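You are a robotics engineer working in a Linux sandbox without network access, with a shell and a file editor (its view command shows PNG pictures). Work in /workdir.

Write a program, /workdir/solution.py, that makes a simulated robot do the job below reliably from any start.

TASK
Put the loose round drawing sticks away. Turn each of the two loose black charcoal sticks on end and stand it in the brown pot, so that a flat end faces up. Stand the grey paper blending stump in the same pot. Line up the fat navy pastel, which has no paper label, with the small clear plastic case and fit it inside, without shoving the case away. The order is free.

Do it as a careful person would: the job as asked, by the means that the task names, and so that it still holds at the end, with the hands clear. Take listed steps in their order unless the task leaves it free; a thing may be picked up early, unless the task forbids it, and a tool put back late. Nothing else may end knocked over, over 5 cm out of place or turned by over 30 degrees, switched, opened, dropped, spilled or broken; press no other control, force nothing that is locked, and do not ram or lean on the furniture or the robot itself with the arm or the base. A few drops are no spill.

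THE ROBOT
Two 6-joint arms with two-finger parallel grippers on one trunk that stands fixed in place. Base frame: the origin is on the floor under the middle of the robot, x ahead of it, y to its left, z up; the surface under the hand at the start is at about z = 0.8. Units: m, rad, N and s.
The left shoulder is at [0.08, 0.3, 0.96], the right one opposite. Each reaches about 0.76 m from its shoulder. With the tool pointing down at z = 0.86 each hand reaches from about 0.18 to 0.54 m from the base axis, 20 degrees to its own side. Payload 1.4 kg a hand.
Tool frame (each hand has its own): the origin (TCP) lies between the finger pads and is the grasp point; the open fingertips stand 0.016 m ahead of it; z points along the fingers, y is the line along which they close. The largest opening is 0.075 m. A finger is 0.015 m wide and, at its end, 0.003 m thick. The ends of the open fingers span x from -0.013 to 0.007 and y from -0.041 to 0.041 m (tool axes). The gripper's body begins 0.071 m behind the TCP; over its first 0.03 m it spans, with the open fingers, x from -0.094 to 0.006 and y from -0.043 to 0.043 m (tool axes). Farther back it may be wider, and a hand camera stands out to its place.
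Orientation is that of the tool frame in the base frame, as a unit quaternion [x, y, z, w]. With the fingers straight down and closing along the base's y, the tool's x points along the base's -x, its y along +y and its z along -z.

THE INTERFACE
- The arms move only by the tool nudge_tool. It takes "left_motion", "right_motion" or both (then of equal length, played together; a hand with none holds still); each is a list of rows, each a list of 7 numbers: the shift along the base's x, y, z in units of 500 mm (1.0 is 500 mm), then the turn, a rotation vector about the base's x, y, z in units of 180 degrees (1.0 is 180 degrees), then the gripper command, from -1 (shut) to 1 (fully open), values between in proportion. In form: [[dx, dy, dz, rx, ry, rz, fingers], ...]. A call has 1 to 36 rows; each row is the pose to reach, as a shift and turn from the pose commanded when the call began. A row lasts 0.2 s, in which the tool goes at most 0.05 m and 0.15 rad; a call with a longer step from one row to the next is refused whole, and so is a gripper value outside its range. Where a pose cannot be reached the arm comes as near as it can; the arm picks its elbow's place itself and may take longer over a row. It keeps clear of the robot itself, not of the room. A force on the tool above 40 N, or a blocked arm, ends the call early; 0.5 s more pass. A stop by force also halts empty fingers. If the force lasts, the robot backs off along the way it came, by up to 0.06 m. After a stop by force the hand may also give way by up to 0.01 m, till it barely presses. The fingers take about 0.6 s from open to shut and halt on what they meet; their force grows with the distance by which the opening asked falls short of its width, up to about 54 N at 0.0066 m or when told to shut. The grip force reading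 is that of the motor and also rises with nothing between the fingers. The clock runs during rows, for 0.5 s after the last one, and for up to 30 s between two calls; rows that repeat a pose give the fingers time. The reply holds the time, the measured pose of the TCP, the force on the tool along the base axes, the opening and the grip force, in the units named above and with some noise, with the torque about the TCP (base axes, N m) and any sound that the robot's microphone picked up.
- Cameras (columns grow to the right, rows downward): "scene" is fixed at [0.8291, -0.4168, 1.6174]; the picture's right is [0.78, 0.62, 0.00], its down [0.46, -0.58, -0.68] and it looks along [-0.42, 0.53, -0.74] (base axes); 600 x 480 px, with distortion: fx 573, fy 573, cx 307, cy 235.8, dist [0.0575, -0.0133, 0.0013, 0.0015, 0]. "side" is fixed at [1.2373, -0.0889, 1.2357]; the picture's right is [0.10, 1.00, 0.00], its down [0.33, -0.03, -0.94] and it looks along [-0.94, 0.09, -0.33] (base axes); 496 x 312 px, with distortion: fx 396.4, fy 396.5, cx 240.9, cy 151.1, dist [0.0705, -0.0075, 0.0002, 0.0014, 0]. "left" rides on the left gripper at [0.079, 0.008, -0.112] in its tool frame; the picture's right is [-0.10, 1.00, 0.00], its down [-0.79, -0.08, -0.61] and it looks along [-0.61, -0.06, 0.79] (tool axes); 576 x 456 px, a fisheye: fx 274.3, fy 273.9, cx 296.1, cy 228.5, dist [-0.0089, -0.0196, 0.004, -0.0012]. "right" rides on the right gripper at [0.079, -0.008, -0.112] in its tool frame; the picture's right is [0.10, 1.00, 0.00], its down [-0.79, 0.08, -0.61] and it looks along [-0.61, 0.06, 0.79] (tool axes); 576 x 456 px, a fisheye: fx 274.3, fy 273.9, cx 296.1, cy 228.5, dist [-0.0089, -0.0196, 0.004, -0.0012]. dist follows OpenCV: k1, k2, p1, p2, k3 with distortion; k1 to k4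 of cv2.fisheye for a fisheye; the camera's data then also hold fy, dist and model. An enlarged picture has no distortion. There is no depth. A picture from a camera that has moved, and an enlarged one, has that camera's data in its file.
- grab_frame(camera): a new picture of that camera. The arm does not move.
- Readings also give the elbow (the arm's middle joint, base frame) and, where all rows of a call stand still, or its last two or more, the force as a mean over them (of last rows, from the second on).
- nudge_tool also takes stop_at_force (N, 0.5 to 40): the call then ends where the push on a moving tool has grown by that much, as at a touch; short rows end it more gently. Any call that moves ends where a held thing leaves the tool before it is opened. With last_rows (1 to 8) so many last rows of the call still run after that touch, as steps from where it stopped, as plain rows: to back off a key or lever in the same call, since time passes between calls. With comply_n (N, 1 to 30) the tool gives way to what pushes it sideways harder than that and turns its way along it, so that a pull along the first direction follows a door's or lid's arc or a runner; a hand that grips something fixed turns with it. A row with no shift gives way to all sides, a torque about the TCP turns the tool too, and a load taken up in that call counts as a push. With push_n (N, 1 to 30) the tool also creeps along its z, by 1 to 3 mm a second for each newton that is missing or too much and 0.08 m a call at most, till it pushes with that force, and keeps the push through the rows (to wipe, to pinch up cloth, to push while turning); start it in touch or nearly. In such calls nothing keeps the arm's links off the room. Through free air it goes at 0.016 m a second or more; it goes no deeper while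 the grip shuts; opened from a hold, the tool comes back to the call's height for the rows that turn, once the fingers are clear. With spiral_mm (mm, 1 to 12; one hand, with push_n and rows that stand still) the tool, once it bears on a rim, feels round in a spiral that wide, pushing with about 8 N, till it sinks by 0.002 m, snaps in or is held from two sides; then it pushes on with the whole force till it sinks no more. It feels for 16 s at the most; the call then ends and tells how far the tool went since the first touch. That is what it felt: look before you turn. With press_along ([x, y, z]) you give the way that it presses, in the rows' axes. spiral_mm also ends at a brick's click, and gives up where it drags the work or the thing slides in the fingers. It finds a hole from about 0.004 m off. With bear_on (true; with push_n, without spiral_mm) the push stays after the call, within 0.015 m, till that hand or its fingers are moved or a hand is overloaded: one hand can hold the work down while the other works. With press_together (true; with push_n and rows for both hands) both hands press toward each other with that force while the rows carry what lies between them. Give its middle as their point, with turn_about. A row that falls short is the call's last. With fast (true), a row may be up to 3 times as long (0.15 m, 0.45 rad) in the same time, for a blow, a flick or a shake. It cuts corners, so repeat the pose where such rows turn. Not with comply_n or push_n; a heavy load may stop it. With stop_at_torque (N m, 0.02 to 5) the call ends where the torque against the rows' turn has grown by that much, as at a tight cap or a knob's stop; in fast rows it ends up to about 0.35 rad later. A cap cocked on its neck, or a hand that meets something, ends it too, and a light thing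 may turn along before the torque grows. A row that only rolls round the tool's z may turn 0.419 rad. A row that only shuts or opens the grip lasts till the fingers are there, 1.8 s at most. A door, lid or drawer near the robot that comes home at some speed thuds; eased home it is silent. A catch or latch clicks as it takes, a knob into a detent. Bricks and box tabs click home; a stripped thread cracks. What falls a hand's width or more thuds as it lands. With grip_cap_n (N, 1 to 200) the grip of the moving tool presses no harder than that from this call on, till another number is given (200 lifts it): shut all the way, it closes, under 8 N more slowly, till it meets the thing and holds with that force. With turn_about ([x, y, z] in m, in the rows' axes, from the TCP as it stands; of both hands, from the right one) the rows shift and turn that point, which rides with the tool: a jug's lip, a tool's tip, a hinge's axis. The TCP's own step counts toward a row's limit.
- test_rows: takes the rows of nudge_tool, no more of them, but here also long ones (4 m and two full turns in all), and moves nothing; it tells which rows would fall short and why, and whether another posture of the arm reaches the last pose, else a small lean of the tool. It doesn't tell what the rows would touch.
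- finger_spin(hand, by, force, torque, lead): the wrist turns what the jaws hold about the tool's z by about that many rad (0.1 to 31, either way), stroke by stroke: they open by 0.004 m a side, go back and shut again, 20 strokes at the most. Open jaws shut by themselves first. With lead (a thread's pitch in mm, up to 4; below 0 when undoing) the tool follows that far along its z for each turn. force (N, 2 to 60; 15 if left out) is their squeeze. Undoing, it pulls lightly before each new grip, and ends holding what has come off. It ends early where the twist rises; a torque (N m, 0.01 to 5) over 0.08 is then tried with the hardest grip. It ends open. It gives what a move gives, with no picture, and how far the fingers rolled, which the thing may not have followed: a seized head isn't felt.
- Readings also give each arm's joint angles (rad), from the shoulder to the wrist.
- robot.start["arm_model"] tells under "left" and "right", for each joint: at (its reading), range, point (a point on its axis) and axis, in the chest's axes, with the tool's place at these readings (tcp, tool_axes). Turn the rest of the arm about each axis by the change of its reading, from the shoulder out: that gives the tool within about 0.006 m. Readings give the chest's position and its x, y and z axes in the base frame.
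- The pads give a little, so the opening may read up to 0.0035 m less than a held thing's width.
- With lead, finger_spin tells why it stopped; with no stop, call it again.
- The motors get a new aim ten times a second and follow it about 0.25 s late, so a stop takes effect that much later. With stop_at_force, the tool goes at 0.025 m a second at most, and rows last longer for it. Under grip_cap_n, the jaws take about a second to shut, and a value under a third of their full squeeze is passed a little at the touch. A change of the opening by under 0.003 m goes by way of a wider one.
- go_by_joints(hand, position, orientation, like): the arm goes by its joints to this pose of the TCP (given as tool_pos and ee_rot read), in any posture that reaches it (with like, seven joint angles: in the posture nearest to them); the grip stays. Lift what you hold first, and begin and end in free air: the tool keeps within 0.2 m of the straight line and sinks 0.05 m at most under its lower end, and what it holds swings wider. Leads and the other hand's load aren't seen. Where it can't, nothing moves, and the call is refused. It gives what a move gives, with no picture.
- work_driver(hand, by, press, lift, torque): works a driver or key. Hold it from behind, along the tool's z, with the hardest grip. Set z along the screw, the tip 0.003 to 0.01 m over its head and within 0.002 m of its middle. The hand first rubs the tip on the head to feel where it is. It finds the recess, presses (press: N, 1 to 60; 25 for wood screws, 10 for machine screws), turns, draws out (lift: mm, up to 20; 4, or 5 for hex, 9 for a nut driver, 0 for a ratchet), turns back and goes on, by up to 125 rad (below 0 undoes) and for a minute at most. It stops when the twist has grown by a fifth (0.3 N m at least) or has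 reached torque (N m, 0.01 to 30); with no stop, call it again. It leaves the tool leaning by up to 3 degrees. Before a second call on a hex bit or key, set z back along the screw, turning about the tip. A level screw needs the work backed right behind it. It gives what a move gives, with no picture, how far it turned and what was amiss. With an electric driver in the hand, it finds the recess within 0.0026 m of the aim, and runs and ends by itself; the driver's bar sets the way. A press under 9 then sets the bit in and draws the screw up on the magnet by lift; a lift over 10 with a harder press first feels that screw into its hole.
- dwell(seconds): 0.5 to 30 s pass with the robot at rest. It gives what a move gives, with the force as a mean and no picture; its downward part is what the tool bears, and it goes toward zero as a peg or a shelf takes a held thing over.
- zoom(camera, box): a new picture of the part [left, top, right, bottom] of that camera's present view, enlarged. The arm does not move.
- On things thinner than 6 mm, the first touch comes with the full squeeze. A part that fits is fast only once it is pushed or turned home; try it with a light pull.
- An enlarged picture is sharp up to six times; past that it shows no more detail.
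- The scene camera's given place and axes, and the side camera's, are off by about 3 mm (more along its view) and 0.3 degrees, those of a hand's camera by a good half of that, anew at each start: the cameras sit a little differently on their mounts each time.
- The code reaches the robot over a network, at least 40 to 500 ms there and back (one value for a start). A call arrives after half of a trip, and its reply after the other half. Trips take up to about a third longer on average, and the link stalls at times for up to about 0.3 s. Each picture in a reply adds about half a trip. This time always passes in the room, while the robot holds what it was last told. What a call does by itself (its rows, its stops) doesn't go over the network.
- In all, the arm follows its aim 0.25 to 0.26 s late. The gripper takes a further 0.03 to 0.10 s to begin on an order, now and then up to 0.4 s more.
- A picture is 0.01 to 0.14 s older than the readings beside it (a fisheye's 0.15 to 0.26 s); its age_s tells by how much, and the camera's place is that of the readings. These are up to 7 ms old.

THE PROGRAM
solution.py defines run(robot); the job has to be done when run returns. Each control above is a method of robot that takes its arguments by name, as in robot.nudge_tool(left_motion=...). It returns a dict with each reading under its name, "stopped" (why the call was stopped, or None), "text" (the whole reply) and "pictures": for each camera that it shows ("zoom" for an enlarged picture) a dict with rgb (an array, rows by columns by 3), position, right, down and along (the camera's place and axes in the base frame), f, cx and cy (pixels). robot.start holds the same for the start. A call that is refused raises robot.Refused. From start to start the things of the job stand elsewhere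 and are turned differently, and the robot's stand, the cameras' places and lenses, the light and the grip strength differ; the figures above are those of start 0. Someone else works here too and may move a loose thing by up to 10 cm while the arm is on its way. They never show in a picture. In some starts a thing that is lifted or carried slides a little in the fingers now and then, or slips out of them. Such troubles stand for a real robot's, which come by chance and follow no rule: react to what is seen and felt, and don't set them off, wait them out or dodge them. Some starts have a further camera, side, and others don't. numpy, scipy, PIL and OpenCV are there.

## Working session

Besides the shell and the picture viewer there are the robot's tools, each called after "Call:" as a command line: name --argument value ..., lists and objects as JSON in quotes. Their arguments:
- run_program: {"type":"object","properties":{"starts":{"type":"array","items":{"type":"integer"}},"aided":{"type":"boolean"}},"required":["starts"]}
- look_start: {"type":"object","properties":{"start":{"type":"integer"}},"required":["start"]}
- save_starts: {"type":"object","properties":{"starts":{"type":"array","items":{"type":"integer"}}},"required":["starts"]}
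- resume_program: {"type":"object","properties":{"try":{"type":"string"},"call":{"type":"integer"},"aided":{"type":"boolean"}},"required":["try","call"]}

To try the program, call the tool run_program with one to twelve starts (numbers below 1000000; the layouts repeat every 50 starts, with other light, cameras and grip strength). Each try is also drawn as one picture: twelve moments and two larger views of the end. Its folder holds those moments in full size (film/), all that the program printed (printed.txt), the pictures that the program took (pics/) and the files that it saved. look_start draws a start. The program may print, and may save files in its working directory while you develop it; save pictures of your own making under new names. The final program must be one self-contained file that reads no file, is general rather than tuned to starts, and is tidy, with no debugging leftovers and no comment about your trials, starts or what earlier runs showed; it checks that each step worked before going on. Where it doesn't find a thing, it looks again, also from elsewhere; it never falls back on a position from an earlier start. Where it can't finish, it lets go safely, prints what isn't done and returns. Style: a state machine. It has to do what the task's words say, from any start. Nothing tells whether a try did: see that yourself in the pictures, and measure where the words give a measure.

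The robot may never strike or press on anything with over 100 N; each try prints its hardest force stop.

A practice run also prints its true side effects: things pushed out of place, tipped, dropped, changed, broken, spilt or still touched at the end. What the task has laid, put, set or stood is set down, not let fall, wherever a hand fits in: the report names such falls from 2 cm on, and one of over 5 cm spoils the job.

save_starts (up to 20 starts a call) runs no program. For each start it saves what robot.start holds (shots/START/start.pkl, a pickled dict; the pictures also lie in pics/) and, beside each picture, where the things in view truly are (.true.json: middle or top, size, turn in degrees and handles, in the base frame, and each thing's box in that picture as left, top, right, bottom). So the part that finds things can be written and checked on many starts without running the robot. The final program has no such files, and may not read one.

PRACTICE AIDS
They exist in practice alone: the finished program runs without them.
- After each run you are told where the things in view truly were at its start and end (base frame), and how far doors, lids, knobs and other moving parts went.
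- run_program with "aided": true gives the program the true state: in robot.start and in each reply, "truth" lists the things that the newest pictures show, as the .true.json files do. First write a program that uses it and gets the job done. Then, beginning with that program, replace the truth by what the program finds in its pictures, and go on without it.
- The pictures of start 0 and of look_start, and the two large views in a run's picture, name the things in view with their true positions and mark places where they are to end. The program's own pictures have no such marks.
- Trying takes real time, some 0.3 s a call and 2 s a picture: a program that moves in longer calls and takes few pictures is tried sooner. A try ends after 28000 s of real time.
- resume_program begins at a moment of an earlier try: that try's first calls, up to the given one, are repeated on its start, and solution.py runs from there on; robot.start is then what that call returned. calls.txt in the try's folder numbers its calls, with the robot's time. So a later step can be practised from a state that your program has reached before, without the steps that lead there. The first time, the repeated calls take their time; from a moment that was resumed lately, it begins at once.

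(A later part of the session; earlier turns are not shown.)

```bash
cd /workdir && sh dev/build.sh final && wc -l solution.py src/*.py && cat dev/build.sh && sed -n 1,420p solution.py
```

```text
  1578 solution.py
    75 src/a_head.py
   392 src/b_vision.py
   316 src/c_arm.py
   261 src/d_plan.py
   534 src/e_job.py
  3156 total
cd /workdir; cat src/[a-z]_*.py > dev/sol.py
if [ "$1" = final ]; then cp dev/sol.py solution.py; else cat dev/sol.py dev/hook.py > solution.py; fi
"""Put the loose drawing sticks away.

Two charcoal sticks and the blending stump are stood in the pot, and the navy
pastel is laid in its clear case. A state machine surveys the table, picks one
thing, stows it and surveys again, so a thing that was moved or has slipped is
simply found and fetched once more.

Poses are 4 x 4 matrices in the base frame; many functions take stacks of them.
"""
from dataclasses import dataclass
from enum import Enum, auto
from itertools import product

import cv2
import numpy as np
from scipy.spatial.transform import Rotation

UP = np.array([0.0, 0.0, 1.0])
DEGREE = np.pi / 180
TABLE = 0.8
FLOOR = 0.004  # thickness of the bottom of both the pot and the case


# -------------------------------------------------------------------- geometry

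def heading(yaw):
    return np.stack([np.cos(yaw), np.sin(yaw), np.zeros_like(yaw)], -1)


def shift(vector):
    vector = np.asarray(vector, float)
    pose = np.tile(np.eye(4), vector.shape[:-1] + (1, 1))
    pose[..., :3, 3] = vector
    return pose


def turn(vector, about=(0, 0, 0)):
    """The motion that turns by a rotation vector about a point."""
    vector = np.array(vector, float)
    pose = shift(np.zeros_like(vector))
    pose[..., :3, :3] = Rotation.from_rotvec(vector.reshape(-1, 3)).as_matrix().reshape(
        vector.shape + (3,))
    return shift(about) @ pose @ shift(np.negative(about))


def turn_between(start, end):
    return Rotation.from_matrix(end[:3, :3] @ start[:3, :3].T).as_rotvec()


def origin(pose):
    return pose[..., :3, 3]


def carry(pose, points):
    """Points that are given in a pose's own frame, in the frame outside."""
    return np.asarray(points) @ np.swapaxes(pose[..., :3, :3], -1, -2) + pose[..., None, :3, 3]


def pinned(pose, point, place):
    """The pose, shifted so that a point of its own frame comes to a place."""
    return shift(place - carry(pose, [point])[..., 0, :]) @ pose


def tool_axes(yaw, lean=0.0, roll=0.0):
    """Fingers down and the tool's x toward yaw; rolled about that line, then leaned toward it."""
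    x, y = np.eye(3)[:2]
    return (turn(np.multiply.outer(yaw, UP)) @ turn(np.multiply.outer(np.pi + roll, x))
            @ turn(np.multiply.outer(lean, y)))


def line_angle(angle):
    """The angle between two undirected lines, within a quarter turn."""
    return (angle + np.pi / 2) % np.pi - np.pi / 2


# ------------------------------------------------------------------ the things

def rod(profile):
    """Surface points of a body round the x axis, from (x, radius) pairs."""
    around = np.linspace(0, 2 * np.pi, 24, endpoint=False)
    return np.array([[x, r * np.cos(a), r * np.sin(a)] for x, r in profile for a in around])


def vase(profile):
    """Surface points of a body round the z axis, from (z, radius) pairs."""
    return rod(profile)[:, ::-1]


def box(length, width, height, corner):
    """Surface points of a box with rounded upright edges."""
    return np.array([[sx * (length / 2 - corner + corner * np.cos(a)),
                      sy * (width / 2 - corner + corner * np.sin(a)), sz * height / 2]
                     for sx, sy, sz in product((-1, 1), repeat=3)
                     for a in np.linspace(0, np.pi / 2, 4)])


@dataclass(frozen=True, eq=False)
class Part:
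    """A convex piece of a thing. Its cue weighs by how much it is lighter, bluer, and either
    lighter or darker than its surroundings; steps beyond its limits belong to other things."""
    points: np.ndarray
    cue: tuple
    limits: tuple
    probes: int

    def step(self, inner, outer, dim):
        """How much a change of colour looks like this part's edge (-1 to 1); NaN if hidden."""
        change = inner - outer
        value = np.tanh(change @ np.float32(self.cue[:2]) + self.cue[2] * np.abs(change[..., 0]))
        value[(np.abs(change) > self.limits).any(-1)] = 0
        value[outer[..., 0] < dim] = 0.15
        return value


@dataclass(frozen=True, eq=False)
class Kind:
    """A sort of thing, with the ranges by which its colour differs from the table's."""
    name: str
    length: float
    width: float
    height: float
    parts: tuple
    lightness: tuple
    blueness: tuple
    least_score: float

    def suits(self, contrast):
        light, blue = np.moveaxis(contrast, -1, 0)
        return ((self.lightness[0] < light) & (light < self.lightness[1])
                & (self.blueness[0] < blue) & (blue < self.blueness[1]))


CHARCOAL = Kind("charcoal stick", 0.124, 0.010, 0.010,
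                (Part(rod([(-0.0605, 0.0046), (0.0605, 0.0046)]), (-1.8, 0, 0), (9, 0.8), 64),),
                (-9, -0.6), (-0.5, 0.8), 0.55)
STUMP = Kind("blending stump", 0.145, 0.014, 0.014,
             (Part(rod([(-0.0725, 0.001), (-0.052, 0.007), (0.052, 0.007), (0.0725, 0.001)]),
                   (0, 6, 4), (1.5, 0.45), 56),),
             (-1.1, 0.8), (-0.15, 0.45), 0.5)
STUMP_TIPS = tuple(Part(rod([(x, 0.005)]), (-2.5, 0, 0), (9, 0.6), 7) for x in (-0.0585, 0.0585))
PASTEL = Kind("navy pastel", 0.051, 0.023, 0.023,
              (Part(rod([(-0.0252, 0.009), (-0.024, 0.0107), (0.024, 0.0107), (0.0252, 0.009)]),
                    (0, 2.2, 0), (9, 9), 48),),
              (-2.6, 0), (0.4, 9), 0.5)
CASE = Kind("clear case", 0.112, 0.032, 0.027,
            (Part(box(0.1106, 0.031, 0.025, 0.003) + 0.001 * UP, (-1, 20, 0), (0.45, 0.3), 96),),
            (-0.4, 0.35), (-0.04, 0.3), 0.45)
POT = Kind("pot", 0.075, 0.075, 0.085,
           (Part(vase([(-0.0425, 0.028), (-0.0275, 0.0325), (0.0025, 0.0375), (0.0425, 0.037)]),
                 (0, -6, 1.5), (9, 9), 64),
            Part(vase([(0.0425, 0.033)]), (-2, 0, 0), (9, 9), 32)),
           (-3, 0.9), (-9, 0.3), 0.45)
STICKS = (CHARCOAL, STUMP)


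@dataclass(eq=False)
class Thing:
    """A thing as seen. Its pose lies at its middle, with x along its length."""
    kind: Kind
    pose: np.ndarray
    score: float = 0.0

    @classmethod
    def on_table(cls, kind, place, yaw):
        return cls(kind, shift([*place[:2], TABLE + kind.height / 2]) @ turn(yaw * UP))

    @property
    def middle(self):
        return origin(self.pose)

    @property
    def yaw(self):
        return np.arctan2(self.pose[1, 0], self.pose[0, 0])

    @property
    def surface(self):
        return carry(self.pose, np.concatenate([part.points for part in self.kind.parts]))

    def laid_flat(self):
        """The same thing at the height of the table."""
        return Thing(self.kind, Thing.on_table(self.kind, self.middle, self.yaw).pose, self.score)

    def distance_to(self, points):
        """Level distance from points to the thing's footprint, taken as a capsule."""
        offset = (np.asarray(points) - self.middle)[..., :2]
        axis = heading(self.yaw)[:2]
        half = (self.kind.length - self.kind.width) / 2
        along = np.clip(offset @ axis, -half, half)
        return np.linalg.norm(offset - along[..., None] * axis, axis=-1) - self.kind.width / 2

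    def coincides(self, other):
        parallel = self.kind is POT or abs(line_angle(self.yaw - other.yaw)) < 0.25
        return parallel and self.distance_to(other.middle) < 0.003


# ---------------------------------------------------------------------- seeing

class View:
    """One picture, with its camera's geometry and its colours as lightness and blueness."""

    def __init__(self, picture, eye=None):
        self.picture = picture
        self.eye = np.asarray(picture["position"] if eye is None else eye, float)
        self.axes = np.array([picture["right"], picture["down"], picture["along"]], float)
        logs = np.log(cv2.GaussianBlur(picture["rgb"].astype(np.float32), (0, 0), 0.7) + 8)
        self.colours = np.dstack([logs.mean(2), logs[..., 2] - logs[..., :2].mean(2)])
        self.dim = np.percentile(self.colours[..., 0], 90) - 1.3
        self.rides = picture.get("model") == "fisheye"  # only the hands carry fisheyes
        if self.rides:
            rows, columns = np.indices(logs.shape[:2])
            radius = np.hypot(columns - picture["cx"], rows - picture["cy"])
            self.colours[radius > 1.02 * picture["f"]] = np.nan

    def pixels(self, points):
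        picture = self.picture
        x, y, z = np.moveaxis((np.asarray(points) - self.eye) @ self.axes.T, -1, 0)
        k = picture.get("dist")
        if self.rides:
            r = np.maximum(np.hypot(x, y), 1e-9)
            t = np.minimum(np.arctan2(r, z), 1.6)
            gain = t * (1 + k[0] * t**2 + k[1] * t**4 + k[2] * t**6 + k[3] * t**8) / r
            x, y = x * gain, y * gain
        else:
            z = np.maximum(z, 1e-3)
            x, y = np.clip(x / z, -1.5, 1.5), np.clip(y / z, -1.5, 1.5)
            if k is not None:
                r2 = x * x + y * y
                gain = 1 + k[0] * r2 + k[1] * r2**2 + k[4] * r2**3
                x, y = (x * gain + 2 * k[2] * x * y + k[3] * (r2 + 2 * x * x),
                        y * gain + k[2] * (r2 + 2 * y * y) + 2 * k[3] * x * y)
        return np.stack([picture["cx"] + picture["f"] * x,
                         picture["cy"] + picture.get("fy", picture["f"]) * y], -1)

    def sample(self, points):
        """Colours at a two-dimensional array of points; NaN where they aren't shown."""
        return cv2.remap(self.colours, self.pixels(points).astype(np.float32), None,
                         cv2.INTER_LINEAR, borderValue=(np.nan,) * 4)

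    def hide(self, points, margin=5):
        """Blank out the convex body with these corner points."""
        hull = cv2.convexHull(np.int32(np.round(self.pixels(points))))
        mask = cv2.fillConvexPoly(np.zeros(self.colours.shape[:2], np.uint8), hull, 1)
        self.colours[cv2.dilate(mask, np.ones((2 * margin + 1,) * 2, np.uint8)) > 0] = np.nan

    def grain(self, point):
        """The size of a pixel at that point."""
        return np.linalg.norm(point - self.eye) / self.picture["f"]

    def sight_axes(self, point):
        """Two directions across the line of sight to a point, and that line."""
        ray = (point - self.eye) / np.linalg.norm(point - self.eye)
        across = self.axes[0] - ray * (self.axes[0] @ ray)
        across /= np.linalg.norm(across)
        return np.array([across, np.cross(ray, across), ray])


def outlines(view, kind, pose, plane=None):
    """The edges that a thing shows, as (part, points, outward normals), cast onto a plane
    through its middle. Corners get more than their share of points, so that ends count."""
    plane = view.sight_axes(origin(pose)) if plane is None else plane
    depth = (origin(pose) - view.eye) @ plane[2]

    def cast(points):
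        rays = (carry(pose, points) - view.eye) @ plane.T
        return rays[:, :2] * depth / rays[:, 2:]

    found = []
    for part in kind.parts:
        flat = cast(part.points)
        hull = flat[cv2.convexHull(np.float32(flat * 1000), returnPoints=False)[:, 0]]
        edges = np.roll(hull, -1, 0) - hull
        lengths = np.linalg.norm(edges, axis=1) + 1e-9
        normals = np.column_stack([edges[:, 1], -edges[:, 0]]) / lengths[:, None]
        shares = lengths * np.abs((hull - hull.mean(0)) @ normals.T).max(0)**0.55 + 1e-12
        ends = np.cumsum(shares)
        marks = (np.arange(part.probes) + 0.5) / part.probes * ends[-1]
        edge = np.searchsorted(ends, marks)
        spots = hull[edge] + edges[edge] * (1 - (ends[edge] - marks) / shares[edge])[:, None]
        found.append((part, spots, normals[edge]))
    for part in STUMP_TIPS if kind is STUMP else ():
        facing = part.points[:, 1:] @ ((view.eye - origin(pose)) @ pose[:3, 1:3])
        seam = part.points[np.argsort(-facing)[:part.probes]]
        inward = cast(0.98 * seam) - cast(seam)
        found.append((part, cast(seam), inward / np.linalg.norm(inward, axis=1, keepdims=True)))
    return [(part, view.eye + depth * plane[2] + spots @ plane[:2], normals @ plane[:2])
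            for part, spots, normals in found]


def evidence(view, silhouettes, width):
    """For each part and each point of its silhouette, how clearly the colour steps there."""
    offsets = width * np.array([-1, -2, 1, 2])[:, None, None]
    steps = []
    for part, spots, normals in silhouettes:
        colours = view.sample(spots + offsets * normals)
        steps.append(part.step(colours[:2], colours[2:], view.dim).mean(0))
    return steps


def agreement(view, kind, pose, width):
    steps = evidence(view, outlines(view, kind, pose), width)
    return np.nan_to_num(np.concatenate(steps), nan=0.3).mean()


def interior(kind, spots, normals):
    """Points that lie well inside a silhouette."""
    middle = spots.mean(0)
    inside = spots - normals * kind.width * np.array([0.2, 0.35])[:, None, None]
    return middle + (inside - middle) * (0.75 if kind is STUMP else 1)


def sureness(view, kind, pose):
    """How well the picture bears a thing out: by its edge all round, and by its colour."""
    silhouettes = outlines(view, kind, pose)
    _, spots, normals = silhouettes[0]
    inside = view.sample(interior(kind, spots, normals))
    around = view.sample(spots + normals * np.array([0.004, 0.008])[:, None, None])
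    inside, around = inside[np.isfinite(inside[..., 0])], around[around[..., 0] > view.dim]
    if min(len(inside), len(around)) < 0.5 * len(spots):
        return 0.0
    width = max(0.001, kind.width / 30, 0.7 * view.grain(origin(pose)))
    steps = [np.nan_to_num(step, nan=0.3) for step in evidence(view, silhouettes, width)]
    facing = normals @ np.cross(pose[:3, 0], view.sight_axes(origin(pose))[2])
    stretches = [steps[0][facing >= 0], steps[0][facing < 0], *steps[1:]]
    if kind is STUMP and view.rides:  # from a hand, one tip is often in the shade or cut off
        stretches[2:] = [np.concatenate(steps[1:])]
    edge = min(np.concatenate(steps).mean(), min(s.mean() for s in stretches) + 0.2)
    return float(edge * kind.suits(inside - np.median(around, 0)).mean())


def lies_free(view, thing):
    """Is there the same ground on all sides of a stick, unlike at the edge of a tray?"""
    if thing.kind not in STICKS:
        return True
    _, spots, normals = outlines(view, thing.kind, thing.pose)[0]
    ring = view.sample(spots + normals * np.array([0.008, 0.014])[:, None, None])
    ring = ring[np.isfinite(ring[..., 0])]
    if len(ring) < len(spots) / 2:
        return False
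    ground = np.median(ring[ring[:, 0] >= np.median(ring[:, 0])], 0)
    return (np.abs(ring - ground) < (0.8, 0.2)).all(-1).mean() > 0.62


def climb(score, start, stride):
    """Pattern search for the highest score, with strides that halve twice."""
    best, top = start, score(start)
    for size in (stride, stride / 2, stride / 4):
        for _ in range(12):
            before = top
            for step in np.concatenate([np.eye(len(start)), -np.eye(len(start))]) * size:
                value = score(best + step)
                if value > top:
                    best, top = best + step, value
            if top == before:
                break
    return best


def fit(view, guess, shifts, turns=(), pivot=None):
    """Slide a thing's silhouette onto the picture, shifting it along the given
    directions and turning it about the given axes."""
    kind = guess.kind
    pivot = guess.middle if pivot is None else pivot
    shifts = np.reshape(shifts, (-1, 3))
    turns = np.reshape(turns, (-1, 3)) * 2 / kind.length

    def posed(amounts):
        return (shift(amounts[:len(shifts)] @ shifts)
                @ turn(amounts[len(shifts):] @ turns, pivot) @ guess.pose)

    fine = max(0.0007, kind.width / 60, 0.8 * view.grain(guess.middle))
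    amounts = np.zeros(len(shifts) + len(turns))
    for width, stride in ((max(fine, 0.0015), 0.003), (fine, 0.001)):
        amounts = climb(lambda a: agreement(view, kind, posed(a), width) - 20 * a @ a,
                        amounts, stride)
    return Thing(kind, posed(amounts), sureness(view, kind, posed(amounts)))


def fit_lying(view, guess, ranged=False):
    """Fit a thing on the table. If ranged, its apparent size also tells how far off it is."""
    shifts = [guess.pose[:3, 0], guess.pose[:3, 1]]
    if ranged:
        shifts.append(2 * view.sight_axes(guess.middle)[2])
    return fit(view, guess, shifts, [] if guess.kind is POT else [UP])


def level_grid(centre, reach, cell, level):
    xs, ys = (np.arange(-r, r, cell) + c for c, r in zip(centre, reach))
    x, y = np.meshgrid(xs, ys, indexing="ij")
    return np.dstack([x, y, np.full_like(x, level)])


def contrast_map(colours, radius):
    """By how much each cell of a grid differs from the prevailing colour round it."""
    usual = np.ma.median(np.ma.masked_invalid(colours.reshape(-1, 2)), 0).filled(0)
    levels = np.uint8(np.clip(np.nan_to_num(colours - usual) * 60 + 128, 0, 255))
    medians = [cv2.medianBlur(layer, 2 * radius + 1) for layer in cv2.split(levels)]
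    return colours - usual - (np.dstack(medians) - 128.0) / 60


def rough_places(view, kind, centre, reach, count):
    """The best matches of a kind's silhouette over all places and headings in a window."""
    cell, pad, directions = 0.002, 60, 16
    grid = level_grid(centre, np.add(reach, pad * cell), cell, TABLE + kind.height / 2)
    colours = view.sample(grid)
    slack = np.ones((5, 5) if kind.height > 0.025 else (3, 3), np.uint8)
    edges = {}
    for k in range(directions):
        dx, dy, _ = 1.4 * heading(2 * np.pi * k / directions)
        inner, outer = (cv2.warpAffine(colours, np.float32([[1, 0, s * dy], [0, 1, s * dx]]),
                                       colours.shape[1::-1]) for s in (1, -1))
        for part in kind.parts + (STUMP_TIPS if kind is STUMP else ()):
            step = np.nan_to_num(part.step(inner, outer, view.dim), nan=0.15)
            edges[part, k] = (step + cv2.dilate(step, slack)) / 2
    unlike = np.float32(~kind.suits(contrast_map(colours, 30)) & np.isfinite(colours[..., 0]))
    places = grid[pad:-pad, pad:-pad]
    rows, columns = places.shape[:2]

    def shifted(layer, spot):
        i, j = (pad + min(max(round((s - c) / cell), -pad), pad)
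                for s, c in zip(spot[:2].tolist(), centre))
```

```bash
cd /workdir && sed -n 420,1045p solution.py | head -c 29500
```

```text
                for s, c in zip(spot[:2].tolist(), centre))
        return layer[i:i + rows, j:j + columns]

    best, best_yaw = np.full((rows, columns), -np.inf), np.zeros((rows, columns))
    for yaw in [0.0] if kind is POT else np.arange(0, np.pi, 0.008 / kind.length):
        total = np.zeros((rows, columns), np.float32)
        silhouettes = outlines(view, kind, Thing.on_table(kind, centre, yaw).pose, np.eye(3))
        for part, spots, normals in silhouettes:
            facing = np.round(np.arctan2(normals[:, 1], normals[:, 0]) / (2 * np.pi) * directions)
            for spot, k in zip(spots, facing.astype(int) % directions):
                total += shifted(edges[part, k], spot)
        for spot in interior(kind, *silhouettes[0][1:])[1]:
            total -= shifted(unlike, spot)
        best_yaw[total > best] = yaw
        best = np.maximum(best, total)
    guesses = []
    while len(guesses) < count and best.max() > -np.inf:
        i, j = np.unravel_index(np.argmax(best), best.shape)
        guesses.append(Thing.on_table(kind, places[i, j], best_yaw[i, j]))
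        near = np.linalg.norm(places - places[i, j], axis=-1) < max(reach) / 6
        best[near & (guesses[-1].distance_to(places) < 0.004)] = -np.inf
    return guesses


def surest(things, least_score):
    """The things that score high enough, the surest first and each only once."""
    kept = []
    for thing in sorted(things, key=lambda t: -t.score):
        if thing.score >= least_score and not any(t.coincides(thing) for t in kept):
            kept.append(thing)
    return kept


def find(view, kind, centre, reach, count=8, leniency=0.0):
    """Things of one kind whose middles lie within reach of centre, the surest first."""
    fits = [fit_lying(view, guess) for guess in rough_places(view, kind, centre[:2], reach, count)]
    return surest(fits, kind.least_score - leniency)


def table_edge(view):
    """The x of the table's near edge, where most of a line along y turns darker."""
    grid = level_grid((0.3, 0), (0.17, 0.4), 0.002, TABLE)
    light = view.sample(grid)[..., 0]
    change = light[4:] - light[:-4]
    shares = (change > 0.12).sum(1) / np.maximum(np.isfinite(change).sum(1), 50)
    return grid[np.flatnonzero(shares > 0.5).max(initial=0), 0, 0]


# -------------------------------------------------------------------- the arms

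SHOULDERS = {"left": np.array([0.06, 0.3, 0.96]), "right": np.array([0.06, -0.3, 0.96])}
SHOULDER_LINK, UPPER_ARM, FOREARM, WRIST_LINK = 0.02, 0.264, 0.2522, 0.074
ELBOW_BEND = 0.2404  # the elbow's reading when the arm is straight
WRIST_TO_TOOL = np.array([0.044, 0.0, 0.1663])
LONGEST_SPAN = UPPER_ARM + FOREARM - 0.002  # any straighter, the elbow may snap through
JOINT_LOW = np.array([-2.5, -1.536, 0.36, -1.536, -1.536, -2.059])
JOINT_HIGH = np.array([2.5, 2.059, 3.054, 1.536, 1.536, 2.059])
FULL_GAP = 0.075
GENTLE_GRIP, FIRM_GRIP = 20, 40  # charcoal and pastel are brittle, paper is tough and slippery
NO_CAP = 200
MOST_ROWS = 36
FINGER_OUTLINE = [(0.006, 0.016), (-0.0055, 0.016), (-0.018, 0.0), (-0.028, -0.01),
                  (-0.037, -0.02), (-0.052, -0.03), (-0.066, -0.04), (-0.092, -0.052),
                  (0.006, -0.052), (0.006, -0.02), (0.006, 0.0)]
GRIPPER_BODY = list(product((-0.094, -0.044, 0.006), (-0.043, 0.043), (-0.071, -0.1)))
CAMERA_BODY = list(product((0.062, 0.096), (-0.025, 0.025), (-0.129, -0.095)))
HAND_BODY = np.array(GRIPPER_BODY + CAMERA_BODY)


def finger_points(gap):
    """Corner points of the two fingers in the tool frame, those of the tip first."""
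    return np.array([[[x, side * (gap / 2 + thickness), z] for x, z in FINGER_OUTLINE
                      for thickness in (0, 0.003 + 0.06 * (0.016 - z))] for side in (-1, 1)])


def hand_points(gap):
    return np.concatenate([*finger_points(gap), HAND_BODY])


def tip_height(pose, gap):
    """How far the lowest corner of the fingertips is above the table."""
    return carry(pose, finger_points(gap)[:, :4].reshape(-1, 3))[..., 2].min(-1) - TABLE


def tool_pose(side, joints):
    """The tool's pose for six joint angles."""
    out = heading(joints[0])

    def along(angle):
        return np.sin(angle) * out + np.cos(angle) * UP

    pitch = joints[1:4].sum()
    wrist = (SHOULDERS[side] + SHOULDER_LINK * out + UPPER_ARM * along(joints[1])
             + FOREARM * along(joints[1] + joints[2] - ELBOW_BEND) + WRIST_LINK * along(pitch))
    z = np.cos(joints[4]) * along(pitch) + np.sin(joints[4]) * np.cross(UP, out)
    unrolled = along(pitch + np.pi / 2)
    x = np.cos(joints[5]) * unrolled + np.sin(joints[5]) * np.cross(z, unrolled)
    pose = shift(wrist)
    pose[:3, :3] = np.column_stack([x, np.cross(z, x), z])
    return pose @ shift(WRIST_TO_TOOL)


def solve_joints(side, pose):
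    """Joint angles for tool poses or as near as can be, and how much reach is left there."""
    x, z = pose[..., :3, 0], pose[..., :3, 2]
    wrist = origin(pose @ shift(-WRIST_TO_TOOL)) - SHOULDERS[side]
    azimuth = np.arctan2(wrist[..., 1], wrist[..., 0])
    out = heading(azimuth)
    pitch = np.arctan2((z * out).sum(-1), z[..., 2]) % (2 * np.pi)
    ahead = (wrist * out).sum(-1) - SHOULDER_LINK - WRIST_LINK * np.sin(pitch)
    above = wrist[..., 2] - WRIST_LINK * np.cos(pitch)
    span = np.hypot(ahead, above)
    elbow = np.arccos((np.clip(span, 0.05, LONGEST_SPAN)**2 - UPPER_ARM**2 - FOREARM**2)
                      / (2 * UPPER_ARM * FOREARM))
    shoulder = (np.arctan2(ahead, above)
                - np.arctan2(FOREARM * np.sin(elbow), UPPER_ARM + FOREARM * np.cos(elbow)))
    unrolled = np.cos(pitch)[..., None] * out - np.sin(pitch)[..., None] * UP
    joints = np.stack([
        azimuth, shoulder, elbow + ELBOW_BEND, pitch - shoulder - elbow - ELBOW_BEND,
        np.arcsin(np.clip((z * np.cross(UP, out)).sum(-1), -1, 1)),
        np.arctan2((x * np.cross(z, unrolled)).sum(-1), (x * unrolled).sum(-1))], -1)
    slack = np.minimum(joints - JOINT_LOW, JOINT_HIGH - joints).min(-1)
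    return joints, np.minimum(UPPER_ARM + FOREARM - span, 0.12 * slack)


def spare_reach(side, *poses):
    return np.min([solve_joints(side, pose)[1] for pose in poses], 0)


def trunk_room(pose):
    """How much nearer to the trunk the robot would let the hand come."""
    return np.minimum(carry(pose, GRIPPER_BODY)[..., 0].min(-1) - 0.178,
                      carry(pose, CAMERA_BODY)[..., 0].min(-1) - 0.125)


def raised(pose, height):
    return shift(np.multiply.outer(height, UP)) @ pose


def between(start, end, part):
    return (shift((origin(end) - origin(start)) * part)
            @ turn(turn_between(start, end) * part, origin(start)) @ start)


def straight(start, end, pace=0.02):
    """Rows from one pose to another along a line, at most pace apart."""
    way, spin = origin(end) - origin(start), turn_between(start, end)
    count = int(max(np.linalg.norm(way) / pace, np.linalg.norm(spin) / min(0.12, 6 * pace))) + 1
    return [between(start, end, (row + 1) / count) for row in range(count)]


def eased(joints):
    """Rows along a path of joint angles, slower at its ends and where the arm is stretched."""
    steps = np.abs(np.diff(joints[:, :3], axis=0)).max(1)
    done, elbow = np.cumsum(steps) - steps / 2, joints[1:, 2]
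    paces = np.minimum(np.sqrt(0.025 * elbow * np.minimum(done, steps.sum() - done) + 1e-9),
                       0.01 + 0.1 * elbow)
    return np.concatenate([np.linspace(start, end, int(count) + 2)[1:]
                           for start, end, count in zip(joints, joints[1:], steps / paces)])


def camera_pose(picture):
    pose = shift(picture["position"])
    pose[:3, :3] = Rotation.from_matrix(
        np.column_stack([picture["right"], picture["down"], picture["along"]])).as_matrix()
    return pose


class Arm:
    """One arm. Its joints are soft and sticky, so every move is measured from where the
    tool has really got to, and exact poses are always approached from above."""

    def __init__(self, robot, side):
        self.robot, self.side = robot, side
        self.opening, self.squeeze = FULL_GAP, GENTLE_GRIP
        self.misread = 0.0  # how much too high the readings are, as last felt on the table
        self.wrist_stop = np.inf  # the wrist's reading at which it was felt to bend no farther
        self.setbacks = []  # poses of grasps that came to nothing
        self.parked = False
        self.read(robot.start)
        self.aim = self.joints  # what the motors are told, which the soft joints trail
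        self.mount = np.linalg.inv(camera_pose(robot.start["pictures"][side])) @ self.reading

    def read(self, reply):
        self.reading = shift(reply[f"{self.side}_tool_pos"]) @ turn(
            Rotation.from_quat(reply[f"{self.side}_ee_rot"]).as_rotvec())
        self.gap = reply[f"{self.side}_finger_gap"]
        self.posture = reply[f"{self.side}_joint angles"]

    @property
    def joints(self):
        return solve_joints(self.side, self.reading)[0]

    @property
    def pose(self):
        return raised(self.reading, -self.misread)

    @property
    def laden(self):
        return self.opening == 0 and self.gap > 0.004

    @property
    def distrust(self):
        """The cost of using this arm, once more than one of its errands has failed."""
        return 2 * len(self.setbacks[1:])

    def holds(self, kind):
        width = kind.length if kind is PASTEL else kind.width
        return self.laden and -0.0045 < self.gap - width < 0.004

    def send(self, aims):
        """One call that takes the motors through joint angles; False if it was cut short."""
        self.parked = False
        start, *poses = (tool_pose(self.side, joints) for joints in (self.aim, *aims))
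        rows = [np.round([*(origin(pose) - origin(start)) / 0.5, *turn_between(start, pose) / np.pi,
                          2 * self.opening / FULL_GAP - 1], 6).tolist() for pose in poses]
        try:
            reply = self.robot.nudge_tool(**{f"{self.side}_motion": rows}, grip_cap_n=self.squeeze)
        except self.robot.Refused:
            return False
        self.read(reply)
        self.aim = self.joints if reply["stopped"] else aims[-1]
        return not reply["stopped"]

    def play(self, path, rest=1):
        """Go through these poses; False if the move was cut short."""
        aims = solve_joints(self.side, raised(path, self.misread))[0] + self.aim - self.joints
        aims = eased(np.vstack([self.aim, np.clip(aims, JOINT_LOW, JOINT_HIGH)]))
        aims = np.vstack([aims] + [aims[-1]] * rest)
        whole = all(map(self.send, np.split(aims, range(MOST_ROWS, len(aims), MOST_ROWS))))
        self.relieve_wrist()
        return whole

    def relieve_wrist(self):
        """A bent wrist that trails far in free air has met its stop sooner than it reads."""
        bend, lag = self.joints[3], self.aim[3] - self.joints[3]
        if lag > 0.12 and bend > 1 and tip_height(self.pose, self.gap) > 0.03:
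            self.wrist_stop = min(self.wrist_stop, bend)
            self.send(np.linspace(self.aim, self.aim - np.eye(6)[3] * (lag - 0.02), 8)[1:])

    def anchor(self, pose):
        """Go to a pose as such, not by a shift, so that the motors' aim is known exactly."""
        try:
            reply = self.robot.go_by_joints(
                hand=self.side, position=origin(pose).tolist(), like=list(self.posture),
                orientation=Rotation.from_matrix(pose[:3, :3]).as_quat().tolist())
        except self.robot.Refused:
            return False
        self.read(reply)
        self.aim = self.joints if reply["stopped"] else solve_joints(self.side, pose)[0]
        return not reply["stopped"]

    def go(self, *poses, pace=0.02):
        stops = [self.pose, *poses]
        return self.play([row for start, end in zip(stops, poses)
                          for row in straight(start, end, pace)])

    def rise(self, height, pace=0.015):
        return self.go(raised(self.pose, height), pace=pace)

    def set_fingers(self, opening, squeeze=GENTLE_GRIP):
        self.opening, self.squeeze = min(opening, FULL_GAP), squeeze
        self.send([self.aim])

    def miss(self, pose, point=(0, 0, 0)):
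        """From where a point of the tool frame is to where it would be at that pose."""
        return carry(pose, [point])[0] - carry(self.pose, [point])[0]

    def settle(self, pose, tolerance, point=(0, 0, 0)):
        """Come down onto a pose, and do so again while a point of the tool frame misses it."""
        for _ in range(3):
            if not self.go(raised(pose, 0.016), pose, pace=0.008):
                return False
            if np.linalg.norm(self.miss(pose, point) * [1, 1, 0.6]) < tolerance:
                break
        return True

    def lower(self, pose, point):
        """Ease a point of the tool frame down to a pose, till it is there or rests on something,
        and take the pressure off again. Returns how far short it has stayed."""
        left, strain = -self.miss(pose, point)[2], 0.0
        for _ in range(16):
            if left < 0.002 or strain > (0.007 if left < 0.008 else 0.032):
                break
            step = np.clip(left / 2, 0.006, 0.025 if strain < 0.008 else 0.008)
            goal = between(self.pose, pose, min(step / left, 1))
            moved = self.go(raised(goal, min(left - step, 0)), pace=0.008)
            progress = left + self.miss(pose, point)[2]
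            left -= progress
            strain = np.clip(step - progress, 0, step) + (strain if progress < 0.003 else 0)
            if not moved:
                return left
        self.rise(0.7 * strain)
        return left

    def wiggle(self, stroke, sink):
        """Go to and fro, and less far sideways, while sinking: what sticks then comes free."""
        parts = np.linspace(0, 1, 25)[1:, None]
        self.play(shift(np.sin(6 * np.pi * parts) * stroke
                        + np.sin(4 * np.pi * parts) * np.cross(UP, stroke) * 0.45
                        - parts * sink * UP) @ self.pose)

    def swing(self, pose, world=None, load=None):
        """Go far by turning the joints evenly, arching over what is in the way."""
        start = solve_joints(self.side, self.pose)[0]
        end = solve_joints(self.side, raised(pose, 0.016))[0]
        points = hand_points(max(self.gap, self.opening))
        if load is not None:
            points = np.concatenate([points, load.surface[::6]])
        parts = np.linspace(0, 1, int(np.abs(end - start).max() / 0.09) + 8)
        for arch in np.arange(0, 0.4, 0.04):
            path = np.array([tool_pose(self.side, start + (end - start) * part
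                                       - np.eye(6)[1] * arch * np.sin(np.pi * part))
                             for part in parts])
            if world is None or world.lets_pass(carry(path, points)):
                break
        stops = [self.pose, *path[1:]]
        rows = [row for a, b in zip(stops, stops[1:]) for row in straight(a, b, 0.04)]
        return self.play(rows + straight(path[-1], pose, 0.008))

    def park(self, world):
        """Go beside the table's work area, out of the scene camera's way."""
        if self.parked:
            return
        sign = np.sign(SHOULDERS[self.side][1])
        if tip_height(self.pose, self.gap) < 0.04:
            self.rise(0.06)
        self.misread, self.opening, self.squeeze = 0.0, FULL_GAP / 2, GENTLE_GRIP
        pose = shift([0.22, sign * 0.47, 0.95]) @ tool_axes(np.pi + sign * 0.8)
        self.parked = any(self.swing(pose, world) and self.anchor(pose) for _ in range(3))

    def touch_table(self, pose):
        """Lower the fingertips onto the table at that pose, and so learn where the table is."""
        pose = raised(pose, -tip_height(pose, self.gap))
        aim = raised(pose, -0.004)
        self.go(raised(pose, 0.032), aim, pace=0.008)
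        pressed = origin(self.pose)[2] - origin(aim)[2]
        for _ in range(5):
            before = origin(self.pose)[2]
            self.rise(-0.006)
            pressed += 0.006 - (before - origin(self.pose)[2])
            if pressed > 0.007 and before - origin(self.pose)[2] < 0.0025:
                break
        else:
            return False
        height = tip_height(self.pose, self.gap)
        if pressed > 0.012:
            self.rise(pressed - 0.009)
        self.misread += height
        return abs(self.misread) < 0.022

    def look(self):
        """A picture of the hand's camera once it is at rest, with the fingers blanked out."""
        for _ in range(5):
            picture = self.robot.grab_frame(camera=self.side)["pictures"][self.side]
            before, self.reading = self.reading, camera_pose(picture) @ self.mount
            if np.linalg.norm(origin(self.reading) - origin(before)) < 0.0012:
                break
        view = View(picture, picture["position"] - UP * self.misread)
        for finger in finger_points(self.gap):
            view.hide(carry(self.pose, finger))
        return view


# -------------------------------------------------------------------- planning

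HOVER = 0.045
CASE_DEPTH = CASE.height - FLOOR
GRIP_OFFSET = {CHARCOAL: 0.047, STUMP: 0.042, PASTEL: 0.0}  # from the middle, away from the foot
STICK_PINCH = (0.0, 0.0, 0.011)
PASTEL_PINCH = (-0.003, 0.0, 0.014)  # shallow, so that the fingertips fit into the case too
ROLLS = np.arange(-18, 19, 3) * DEGREE


class World:
    """What stands on the table: the known things, the tall dark lid, and other clutter."""
    CELL = 0.004
    LID_TOP, CLUTTER_TOP = TABLE + 0.05, TABLE + 0.025

    def __init__(self, view, edge, things, arms):
        self.edge, self.things, self.arms = edge, things, arms
        grid = level_grid((0.5, 0), (0.45, 0.6), self.CELL, TABLE + 0.005)
        self.corner = grid[0, 0, :2]
        on_table = grid[..., 0] > edge + 0.02
        dark = np.all([view.sample(grid + UP * z)[..., 0] < view.dim for z in (0, 0.04)], 0)
        dark = cv2.morphologyEx(np.uint8(dark & on_table), cv2.MORPH_CLOSE, np.ones((3, 3)))
        self.to_lid = self.distances(cv2.morphologyEx(dark, cv2.MORPH_OPEN, np.ones((9, 9))))
        view = View(view.picture)
        for thing in things:
            view.hide(thing.surface, margin=7)
        marks = (np.abs(contrast_map(view.sample(grid + UP * 0.008), 20)) > (0.35, 0.16)).any(-1)
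        self.to_clutter = self.distances(marks & on_table)

    def distances(self, mask):
        return cv2.distanceTransform(np.uint8(mask == 0), cv2.DIST_L2, 5) * self.CELL

    def room_over(self, distances, top, points):
        cells = np.clip(np.round((points[..., :2] - self.corner) / self.CELL).astype(int),
                        0, np.subtract(distances.shape, 1))
        return np.maximum(distances[cells[..., 0], cells[..., 1]], points[..., 2] - top)

    def room(self, points, without=None):
        """How far sets of points keep from the lid and from the known things."""
        rooms = [np.maximum(thing.distance_to(points), points[..., 2] - TABLE - thing.kind.height)
                 for thing in self.things if thing is not without]
        return np.min([self.room_over(self.to_lid, self.LID_TOP, points), *rooms], (0, -1))

    def elbow_room(self, points):
        return self.room_over(self.to_clutter, self.CLUTTER_TOP, points).min(-1)

    def lets_pass(self, points):
        """Does a path keep as clear of everything as its ends allow?"""
        room = np.minimum(self.room(points), points[..., 2].min(-1) - self.CLUTTER_TOP)
        steps = np.arange(len(room))
        wanted = np.minimum(room[0] + 0.004 * steps, room[-1] + 0.004 * steps[::-1])
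        return (room >= np.minimum(wanted, 0.035) - 0.005).all()

    def one(self, kind):
        return next((thing for thing in self.things if thing.kind is kind), None)

    def swap(self, old, new=None):
        self.things = [thing for thing in self.things if thing is not old] + [new] * bool(new)


@dataclass
class Grasp:
    """A way to hold a thing: which of its ends is the foot, and how the tool leans."""
    side: str
    flip: float
    lean: float
    roll: float
    offset: float
    cost: float

    def pose(self, thing):
        return grasp_pose(thing.kind, thing.middle, thing.yaw + self.flip, self.lean, self.roll,
                          self.offset)

    def reachable_pose(self, thing):
        """The planned pose, leaned a little if the thing lies farther off than was thought."""
        less, aside = np.meshgrid(np.arange(0, 13, 1.5), np.arange(-9, 10, 1.5))
        poses = grasp_pose(thing.kind, thing.middle, np.full_like(less, thing.yaw + self.flip),
                           self.lean - less * DEGREE, self.roll + aside * DEGREE, self.offset)
        lack = np.maximum(0, 0.004 - spare_reach(self.side, poses, raised(poses, 0.03)))
        return poses.reshape(-1, 4, 4)[np.argmin(np.hypot(less, 1.5 * aside) + 3000 * lack)]


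@dataclass
class Plan:
    """A thing to fetch. With a stopover, it is first laid down where it can be gripped better."""
    thing: Thing
    grasp: Grasp
    cost: float
    stopover: Thing = None


def approach_gap(kind):
    return {PASTEL: FULL_GAP, CASE: PASTEL.length + 0.012}.get(kind, kind.width + 0.024)


def grasp_pose(kind, middle, yaw, lean, roll, offset):
    """The pastel is held by its ends, on the table as in the case. A stick is held from both
    sides, with the fingertips on the table and its foot toward the tool's x."""
    if kind not in STICKS:
        return pinned(tool_axes(yaw + np.pi / 2, lean, roll), PASTEL_PINCH, middle)
    pose = pinned(tool_axes(yaw, lean, roll), STICK_PINCH, middle - offset * heading(yaw))
    return raised(pose, -tip_height(pose, kind.width))


def shortfall(value, enough):
    return np.maximum(0, 1 - value / enough)**2


def awkwardness(world, side, poses, gap, thing):
    """The cost of coming down to these poses at a thing: by reach, by the wrist's stop, by
    neighbours, by the table's edge, and by how like they are to grasps that have failed."""
    hover = raised(poses, HOVER + 0.01)
    spare = np.minimum(spare_reach(side, poses, hover), trunk_room(poses))
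    bend = solve_joints(side, hover)[0][..., 3]
    points = carry(poses, hand_points(gap))
    room = world.room(points, thing)
    inward = carry(poses, finger_points(gap)[:, 1])[..., 0].min(-1) - world.edge
    cost = (4 * shortfall(spare, 0.02 if thing.kind in STICKS else 0.032)
            + 3 * shortfall(world.arms[side].wrist_stop - bend, 0.2)
            + 10 * shortfall(room, 0.014) + 3 * shortfall(world.elbow_room(points), 0.01)
            + np.minimum(3 * shortfall(inward, 0.012), 9))
    for failed in world.arms[side].setbacks:
        unlikeness = (np.linalg.norm(origin(poses) - origin(failed), axis=-1) / 0.06
                      + np.linalg.norm(poses[..., :3, :3] - failed[:3, :3], axis=(-2, -1)))
        cost = cost + 4 * np.maximum(0, 1 - unlikeness)
    return np.where((spare > 0.003) & (room > -0.003), cost, np.inf)


def grasps(world, side, thing, leans, best_lean, offset=0.0):
    """The best grasp of a thing for each of its ends and each lean, the cheapest first."""
    flip, lean, roll = np.meshgrid((0, np.pi), np.multiply(leans, DEGREE), ROLLS, indexing="ij")
    poses = grasp_pose(thing.kind, thing.middle, thing.yaw + flip, lean, roll, offset)
    cost = (awkwardness(world, side, poses, approach_gap(thing.kind), thing)
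            + (roll / DEGREE / (10 if thing.kind in STICKS else 5))**2
            + ((lean / DEGREE - best_lean) / (20 if thing.kind is PASTEL else 10))**2)
    best = [(*index, np.argmin(cost[index])) for index in np.ndindex(cost.shape[:2])]
    return sorted((Grasp(side, flip[i], lean[i], roll[i], offset, cost[i])
                   for i in best if np.isfinite(cost[i])), key=lambda grasp: grasp.cost)


def case_grasp(world, side):
    """How a hand would hold the pastel once it lies in the case; None if out of reach."""
    return next(iter(grasps(world, side, world.one(CASE), range(-36, 1, 4), -12)), None)


def foot_of(held):
    return carry(held.pose, [[held.kind.length / 2, 0, 0]])[0]


def pot_poses(world, side, held, pot, slot, margin=0.005):
    """Tool poses from which to see the pot, to enter it and to stand a held stick in it.

    The first two sticks get to lean to either side, out of the way of the fingers. The tool
    points nearly level, and the less it is pitched down, the farther it reaches."""
    way = pot.middle - SHOULDERS[side]
    azimuth = np.arctan2(way[1], way[0])
    out, aside = heading(azimuth), heading(azimuth + np.pi / 2) * {0: 1, 1: -1}.get(slot, 0)
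    upright = np.arctan2(held.pose[2, 0], held.pose[0, 0])
    rim, bottom = pot.middle + UP * POT.height / 2, pot.middle + UP * (FLOOR - POT.height / 2)

    def first_within_reach(options, margin=margin):
        pitch, place = map(np.array, zip(*options))
        poses = pinned(turn(np.cross(UP, aside) * 7 * DEGREE)
                       @ tool_axes(np.full_like(pitch, azimuth + np.pi), pitch - np.pi / 2),
                       foot_of(held), place)
        points = carry(poses, HAND_BODY)
        fine = ((spare_reach(side, poses) > margin) & (world.room(points) > 0.012)
                & (points[..., 2].min(-1) > world.CLUTTER_TOP))
        return (poses[np.argmax(fine)], np.argmax(fine)) if fine.any() else (None, None)

    tilts = np.arange(-3, 13, 1.5) * DEGREE
    stances = [(max(upright - tilt, 8 * DEGREE), (0.005 - back) * aside - back * out)
               for tilt, back in [*zip(tilts, 0.03 * tilts), (tilts[-1], 0.012)]]
    seated, strain = first_within_reach([(pitch, bottom + foot) for pitch, foot in stances])
    if seated is None:
        return None
    pitch, foot = stances[strain]
    entry, _ = first_within_reach([
        (max(pitch - less, 0), rim + foot + 0.018 * UP - 0.02 * less * out)
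        for less in np.arange(0, 22, 3) * DEGREE])
    lookout, _ = first_within_reach([
        (pitch, rim + 0.022 * UP - back * out + beside * np.cross(UP, out))
        for pitch, back in product(np.arange(38, 10, -3) * DEGREE, (0.13, 0.15))
        for beside in np.multiply((-0.07, 0.07), 1 if slot == 0 else -1)], max(margin, 0.012))
    if entry is None or lookout is None:
        return None
    return lookout, entry, seated, 0.3 * strain + 0.6 * max(strain - 5, 0)**2


def as_gripped(pose, thing, grasp):
    """A thing in the tool frame, with its x toward its foot, once the fingers have centred it."""
    local = np.linalg.inv(pose) @ thing.pose @ turn(grasp.flip * UP)
    if thing.kind is PASTEL:
        return Thing(PASTEL, shift(origin(local) * [1, 0, 1]) @ turn(np.pi / 2 * UP))
    pitch = np.arctan2(local[2, 0], local[0, 0])
    return Thing(thing.kind, shift(origin(local) * [1, 0, 1]) @ turn([0, -pitch, 0]))


def direct_plans(world, thing, slot):
    """Ways to take a thing straight to where it belongs."""
    for side, arm in world.arms.items():
        if thing.kind is PASTEL:
            seat = case_grasp(world, side)
            for grasp in grasps(world, side, thing, range(-30, 16, 5), 0)[:1] if seat else ():
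                yield Plan(thing, grasp, grasp.cost + seat.cost + arm.distrust)
            continue
        for grasp in grasps(world, side, thing, (14, 18, 22), 22, GRIP_OFFSET[thing.kind])[:3]:
            held = as_gripped(grasp.pose(thing), thing, grasp)
            poses = pot_poses(world, side, held, world.one(POT), slot)
            if poses:
                yield Plan(thing, grasp, grasp.cost + poses[-1] + arm.distrust)


def stopovers(world, thing):
    """Free places for a thing, from which one hand or the other can grip it well."""
    kind = thing.kind
    x, y, yaw = np.meshgrid(np.arange(world.edge + 0.04, 0.56, 0.025), np.arange(-0.3, 0.4, 0.03),
                            np.arange(0, 2 * np.pi, 15 * DEGREE))
    middle = np.stack([x, y, np.full_like(x, TABLE + kind.height / 2)], -1).reshape(-1, 3)
    yaw = yaw.reshape(-1)
    spine = np.linspace(-0.5, 0.5, 9)[:, None] * kind.length
    body = middle[:, None] + heading(yaw)[:, None] * spine
    cost = (10 * shortfall(world.room(body, thing), 0.045)
            + 6 * shortfall(world.elbow_room(body), 0.03)
            + 10 * shortfall(body[..., 0].min(-1) - world.edge, 0.06)
            + 6 * np.linalg.norm(middle - thing.middle, axis=1))
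    poses = grasp_pose(kind, middle, yaw, np.full_like(yaw, 0 if kind is PASTEL else 22 * DEGREE),
                       np.zeros_like(yaw), GRIP_OFFSET[kind])
    for side in SHOULDERS:
        total = cost + awkwardness(world, side, poses, approach_gap(kind), thing) + 2 * shortfall(
            spare_reach(side, poses), 0.05)
        for i in np.argsort(total)[:60:6]:
            if np.isfinite(total[i]):
                yield total[i], Thing.on_table(kind, middle[i], yaw[i])


def stopover_plans(world, thing, slot):
    """Ways to lay a thing down elsewhere first, for a better grip or for the other hand."""
    leans = range(-30, 21, 5)
    picks = {side: grasps(world, side, thing, leans, 10) for side in SHOULDERS}
    for cost, stopover in sorted(stopovers(world, thing), key=lambda option: option[0]):
        world.swap(thing, stopover)
        onward = min((plan.cost for plan in direct_plans(world, stopover, slot)), default=np.inf)
        lays = {side: grasps(world, side, stopover, leans, 10) for side in SHOULDERS}
        world.swap(stopover, thing)
        for side, arm in world.arms.items():
            for pick, lay in product(picks[side], lays[side]):
                if pick.lean == lay.lean and np.isfinite(onward):
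                 
```

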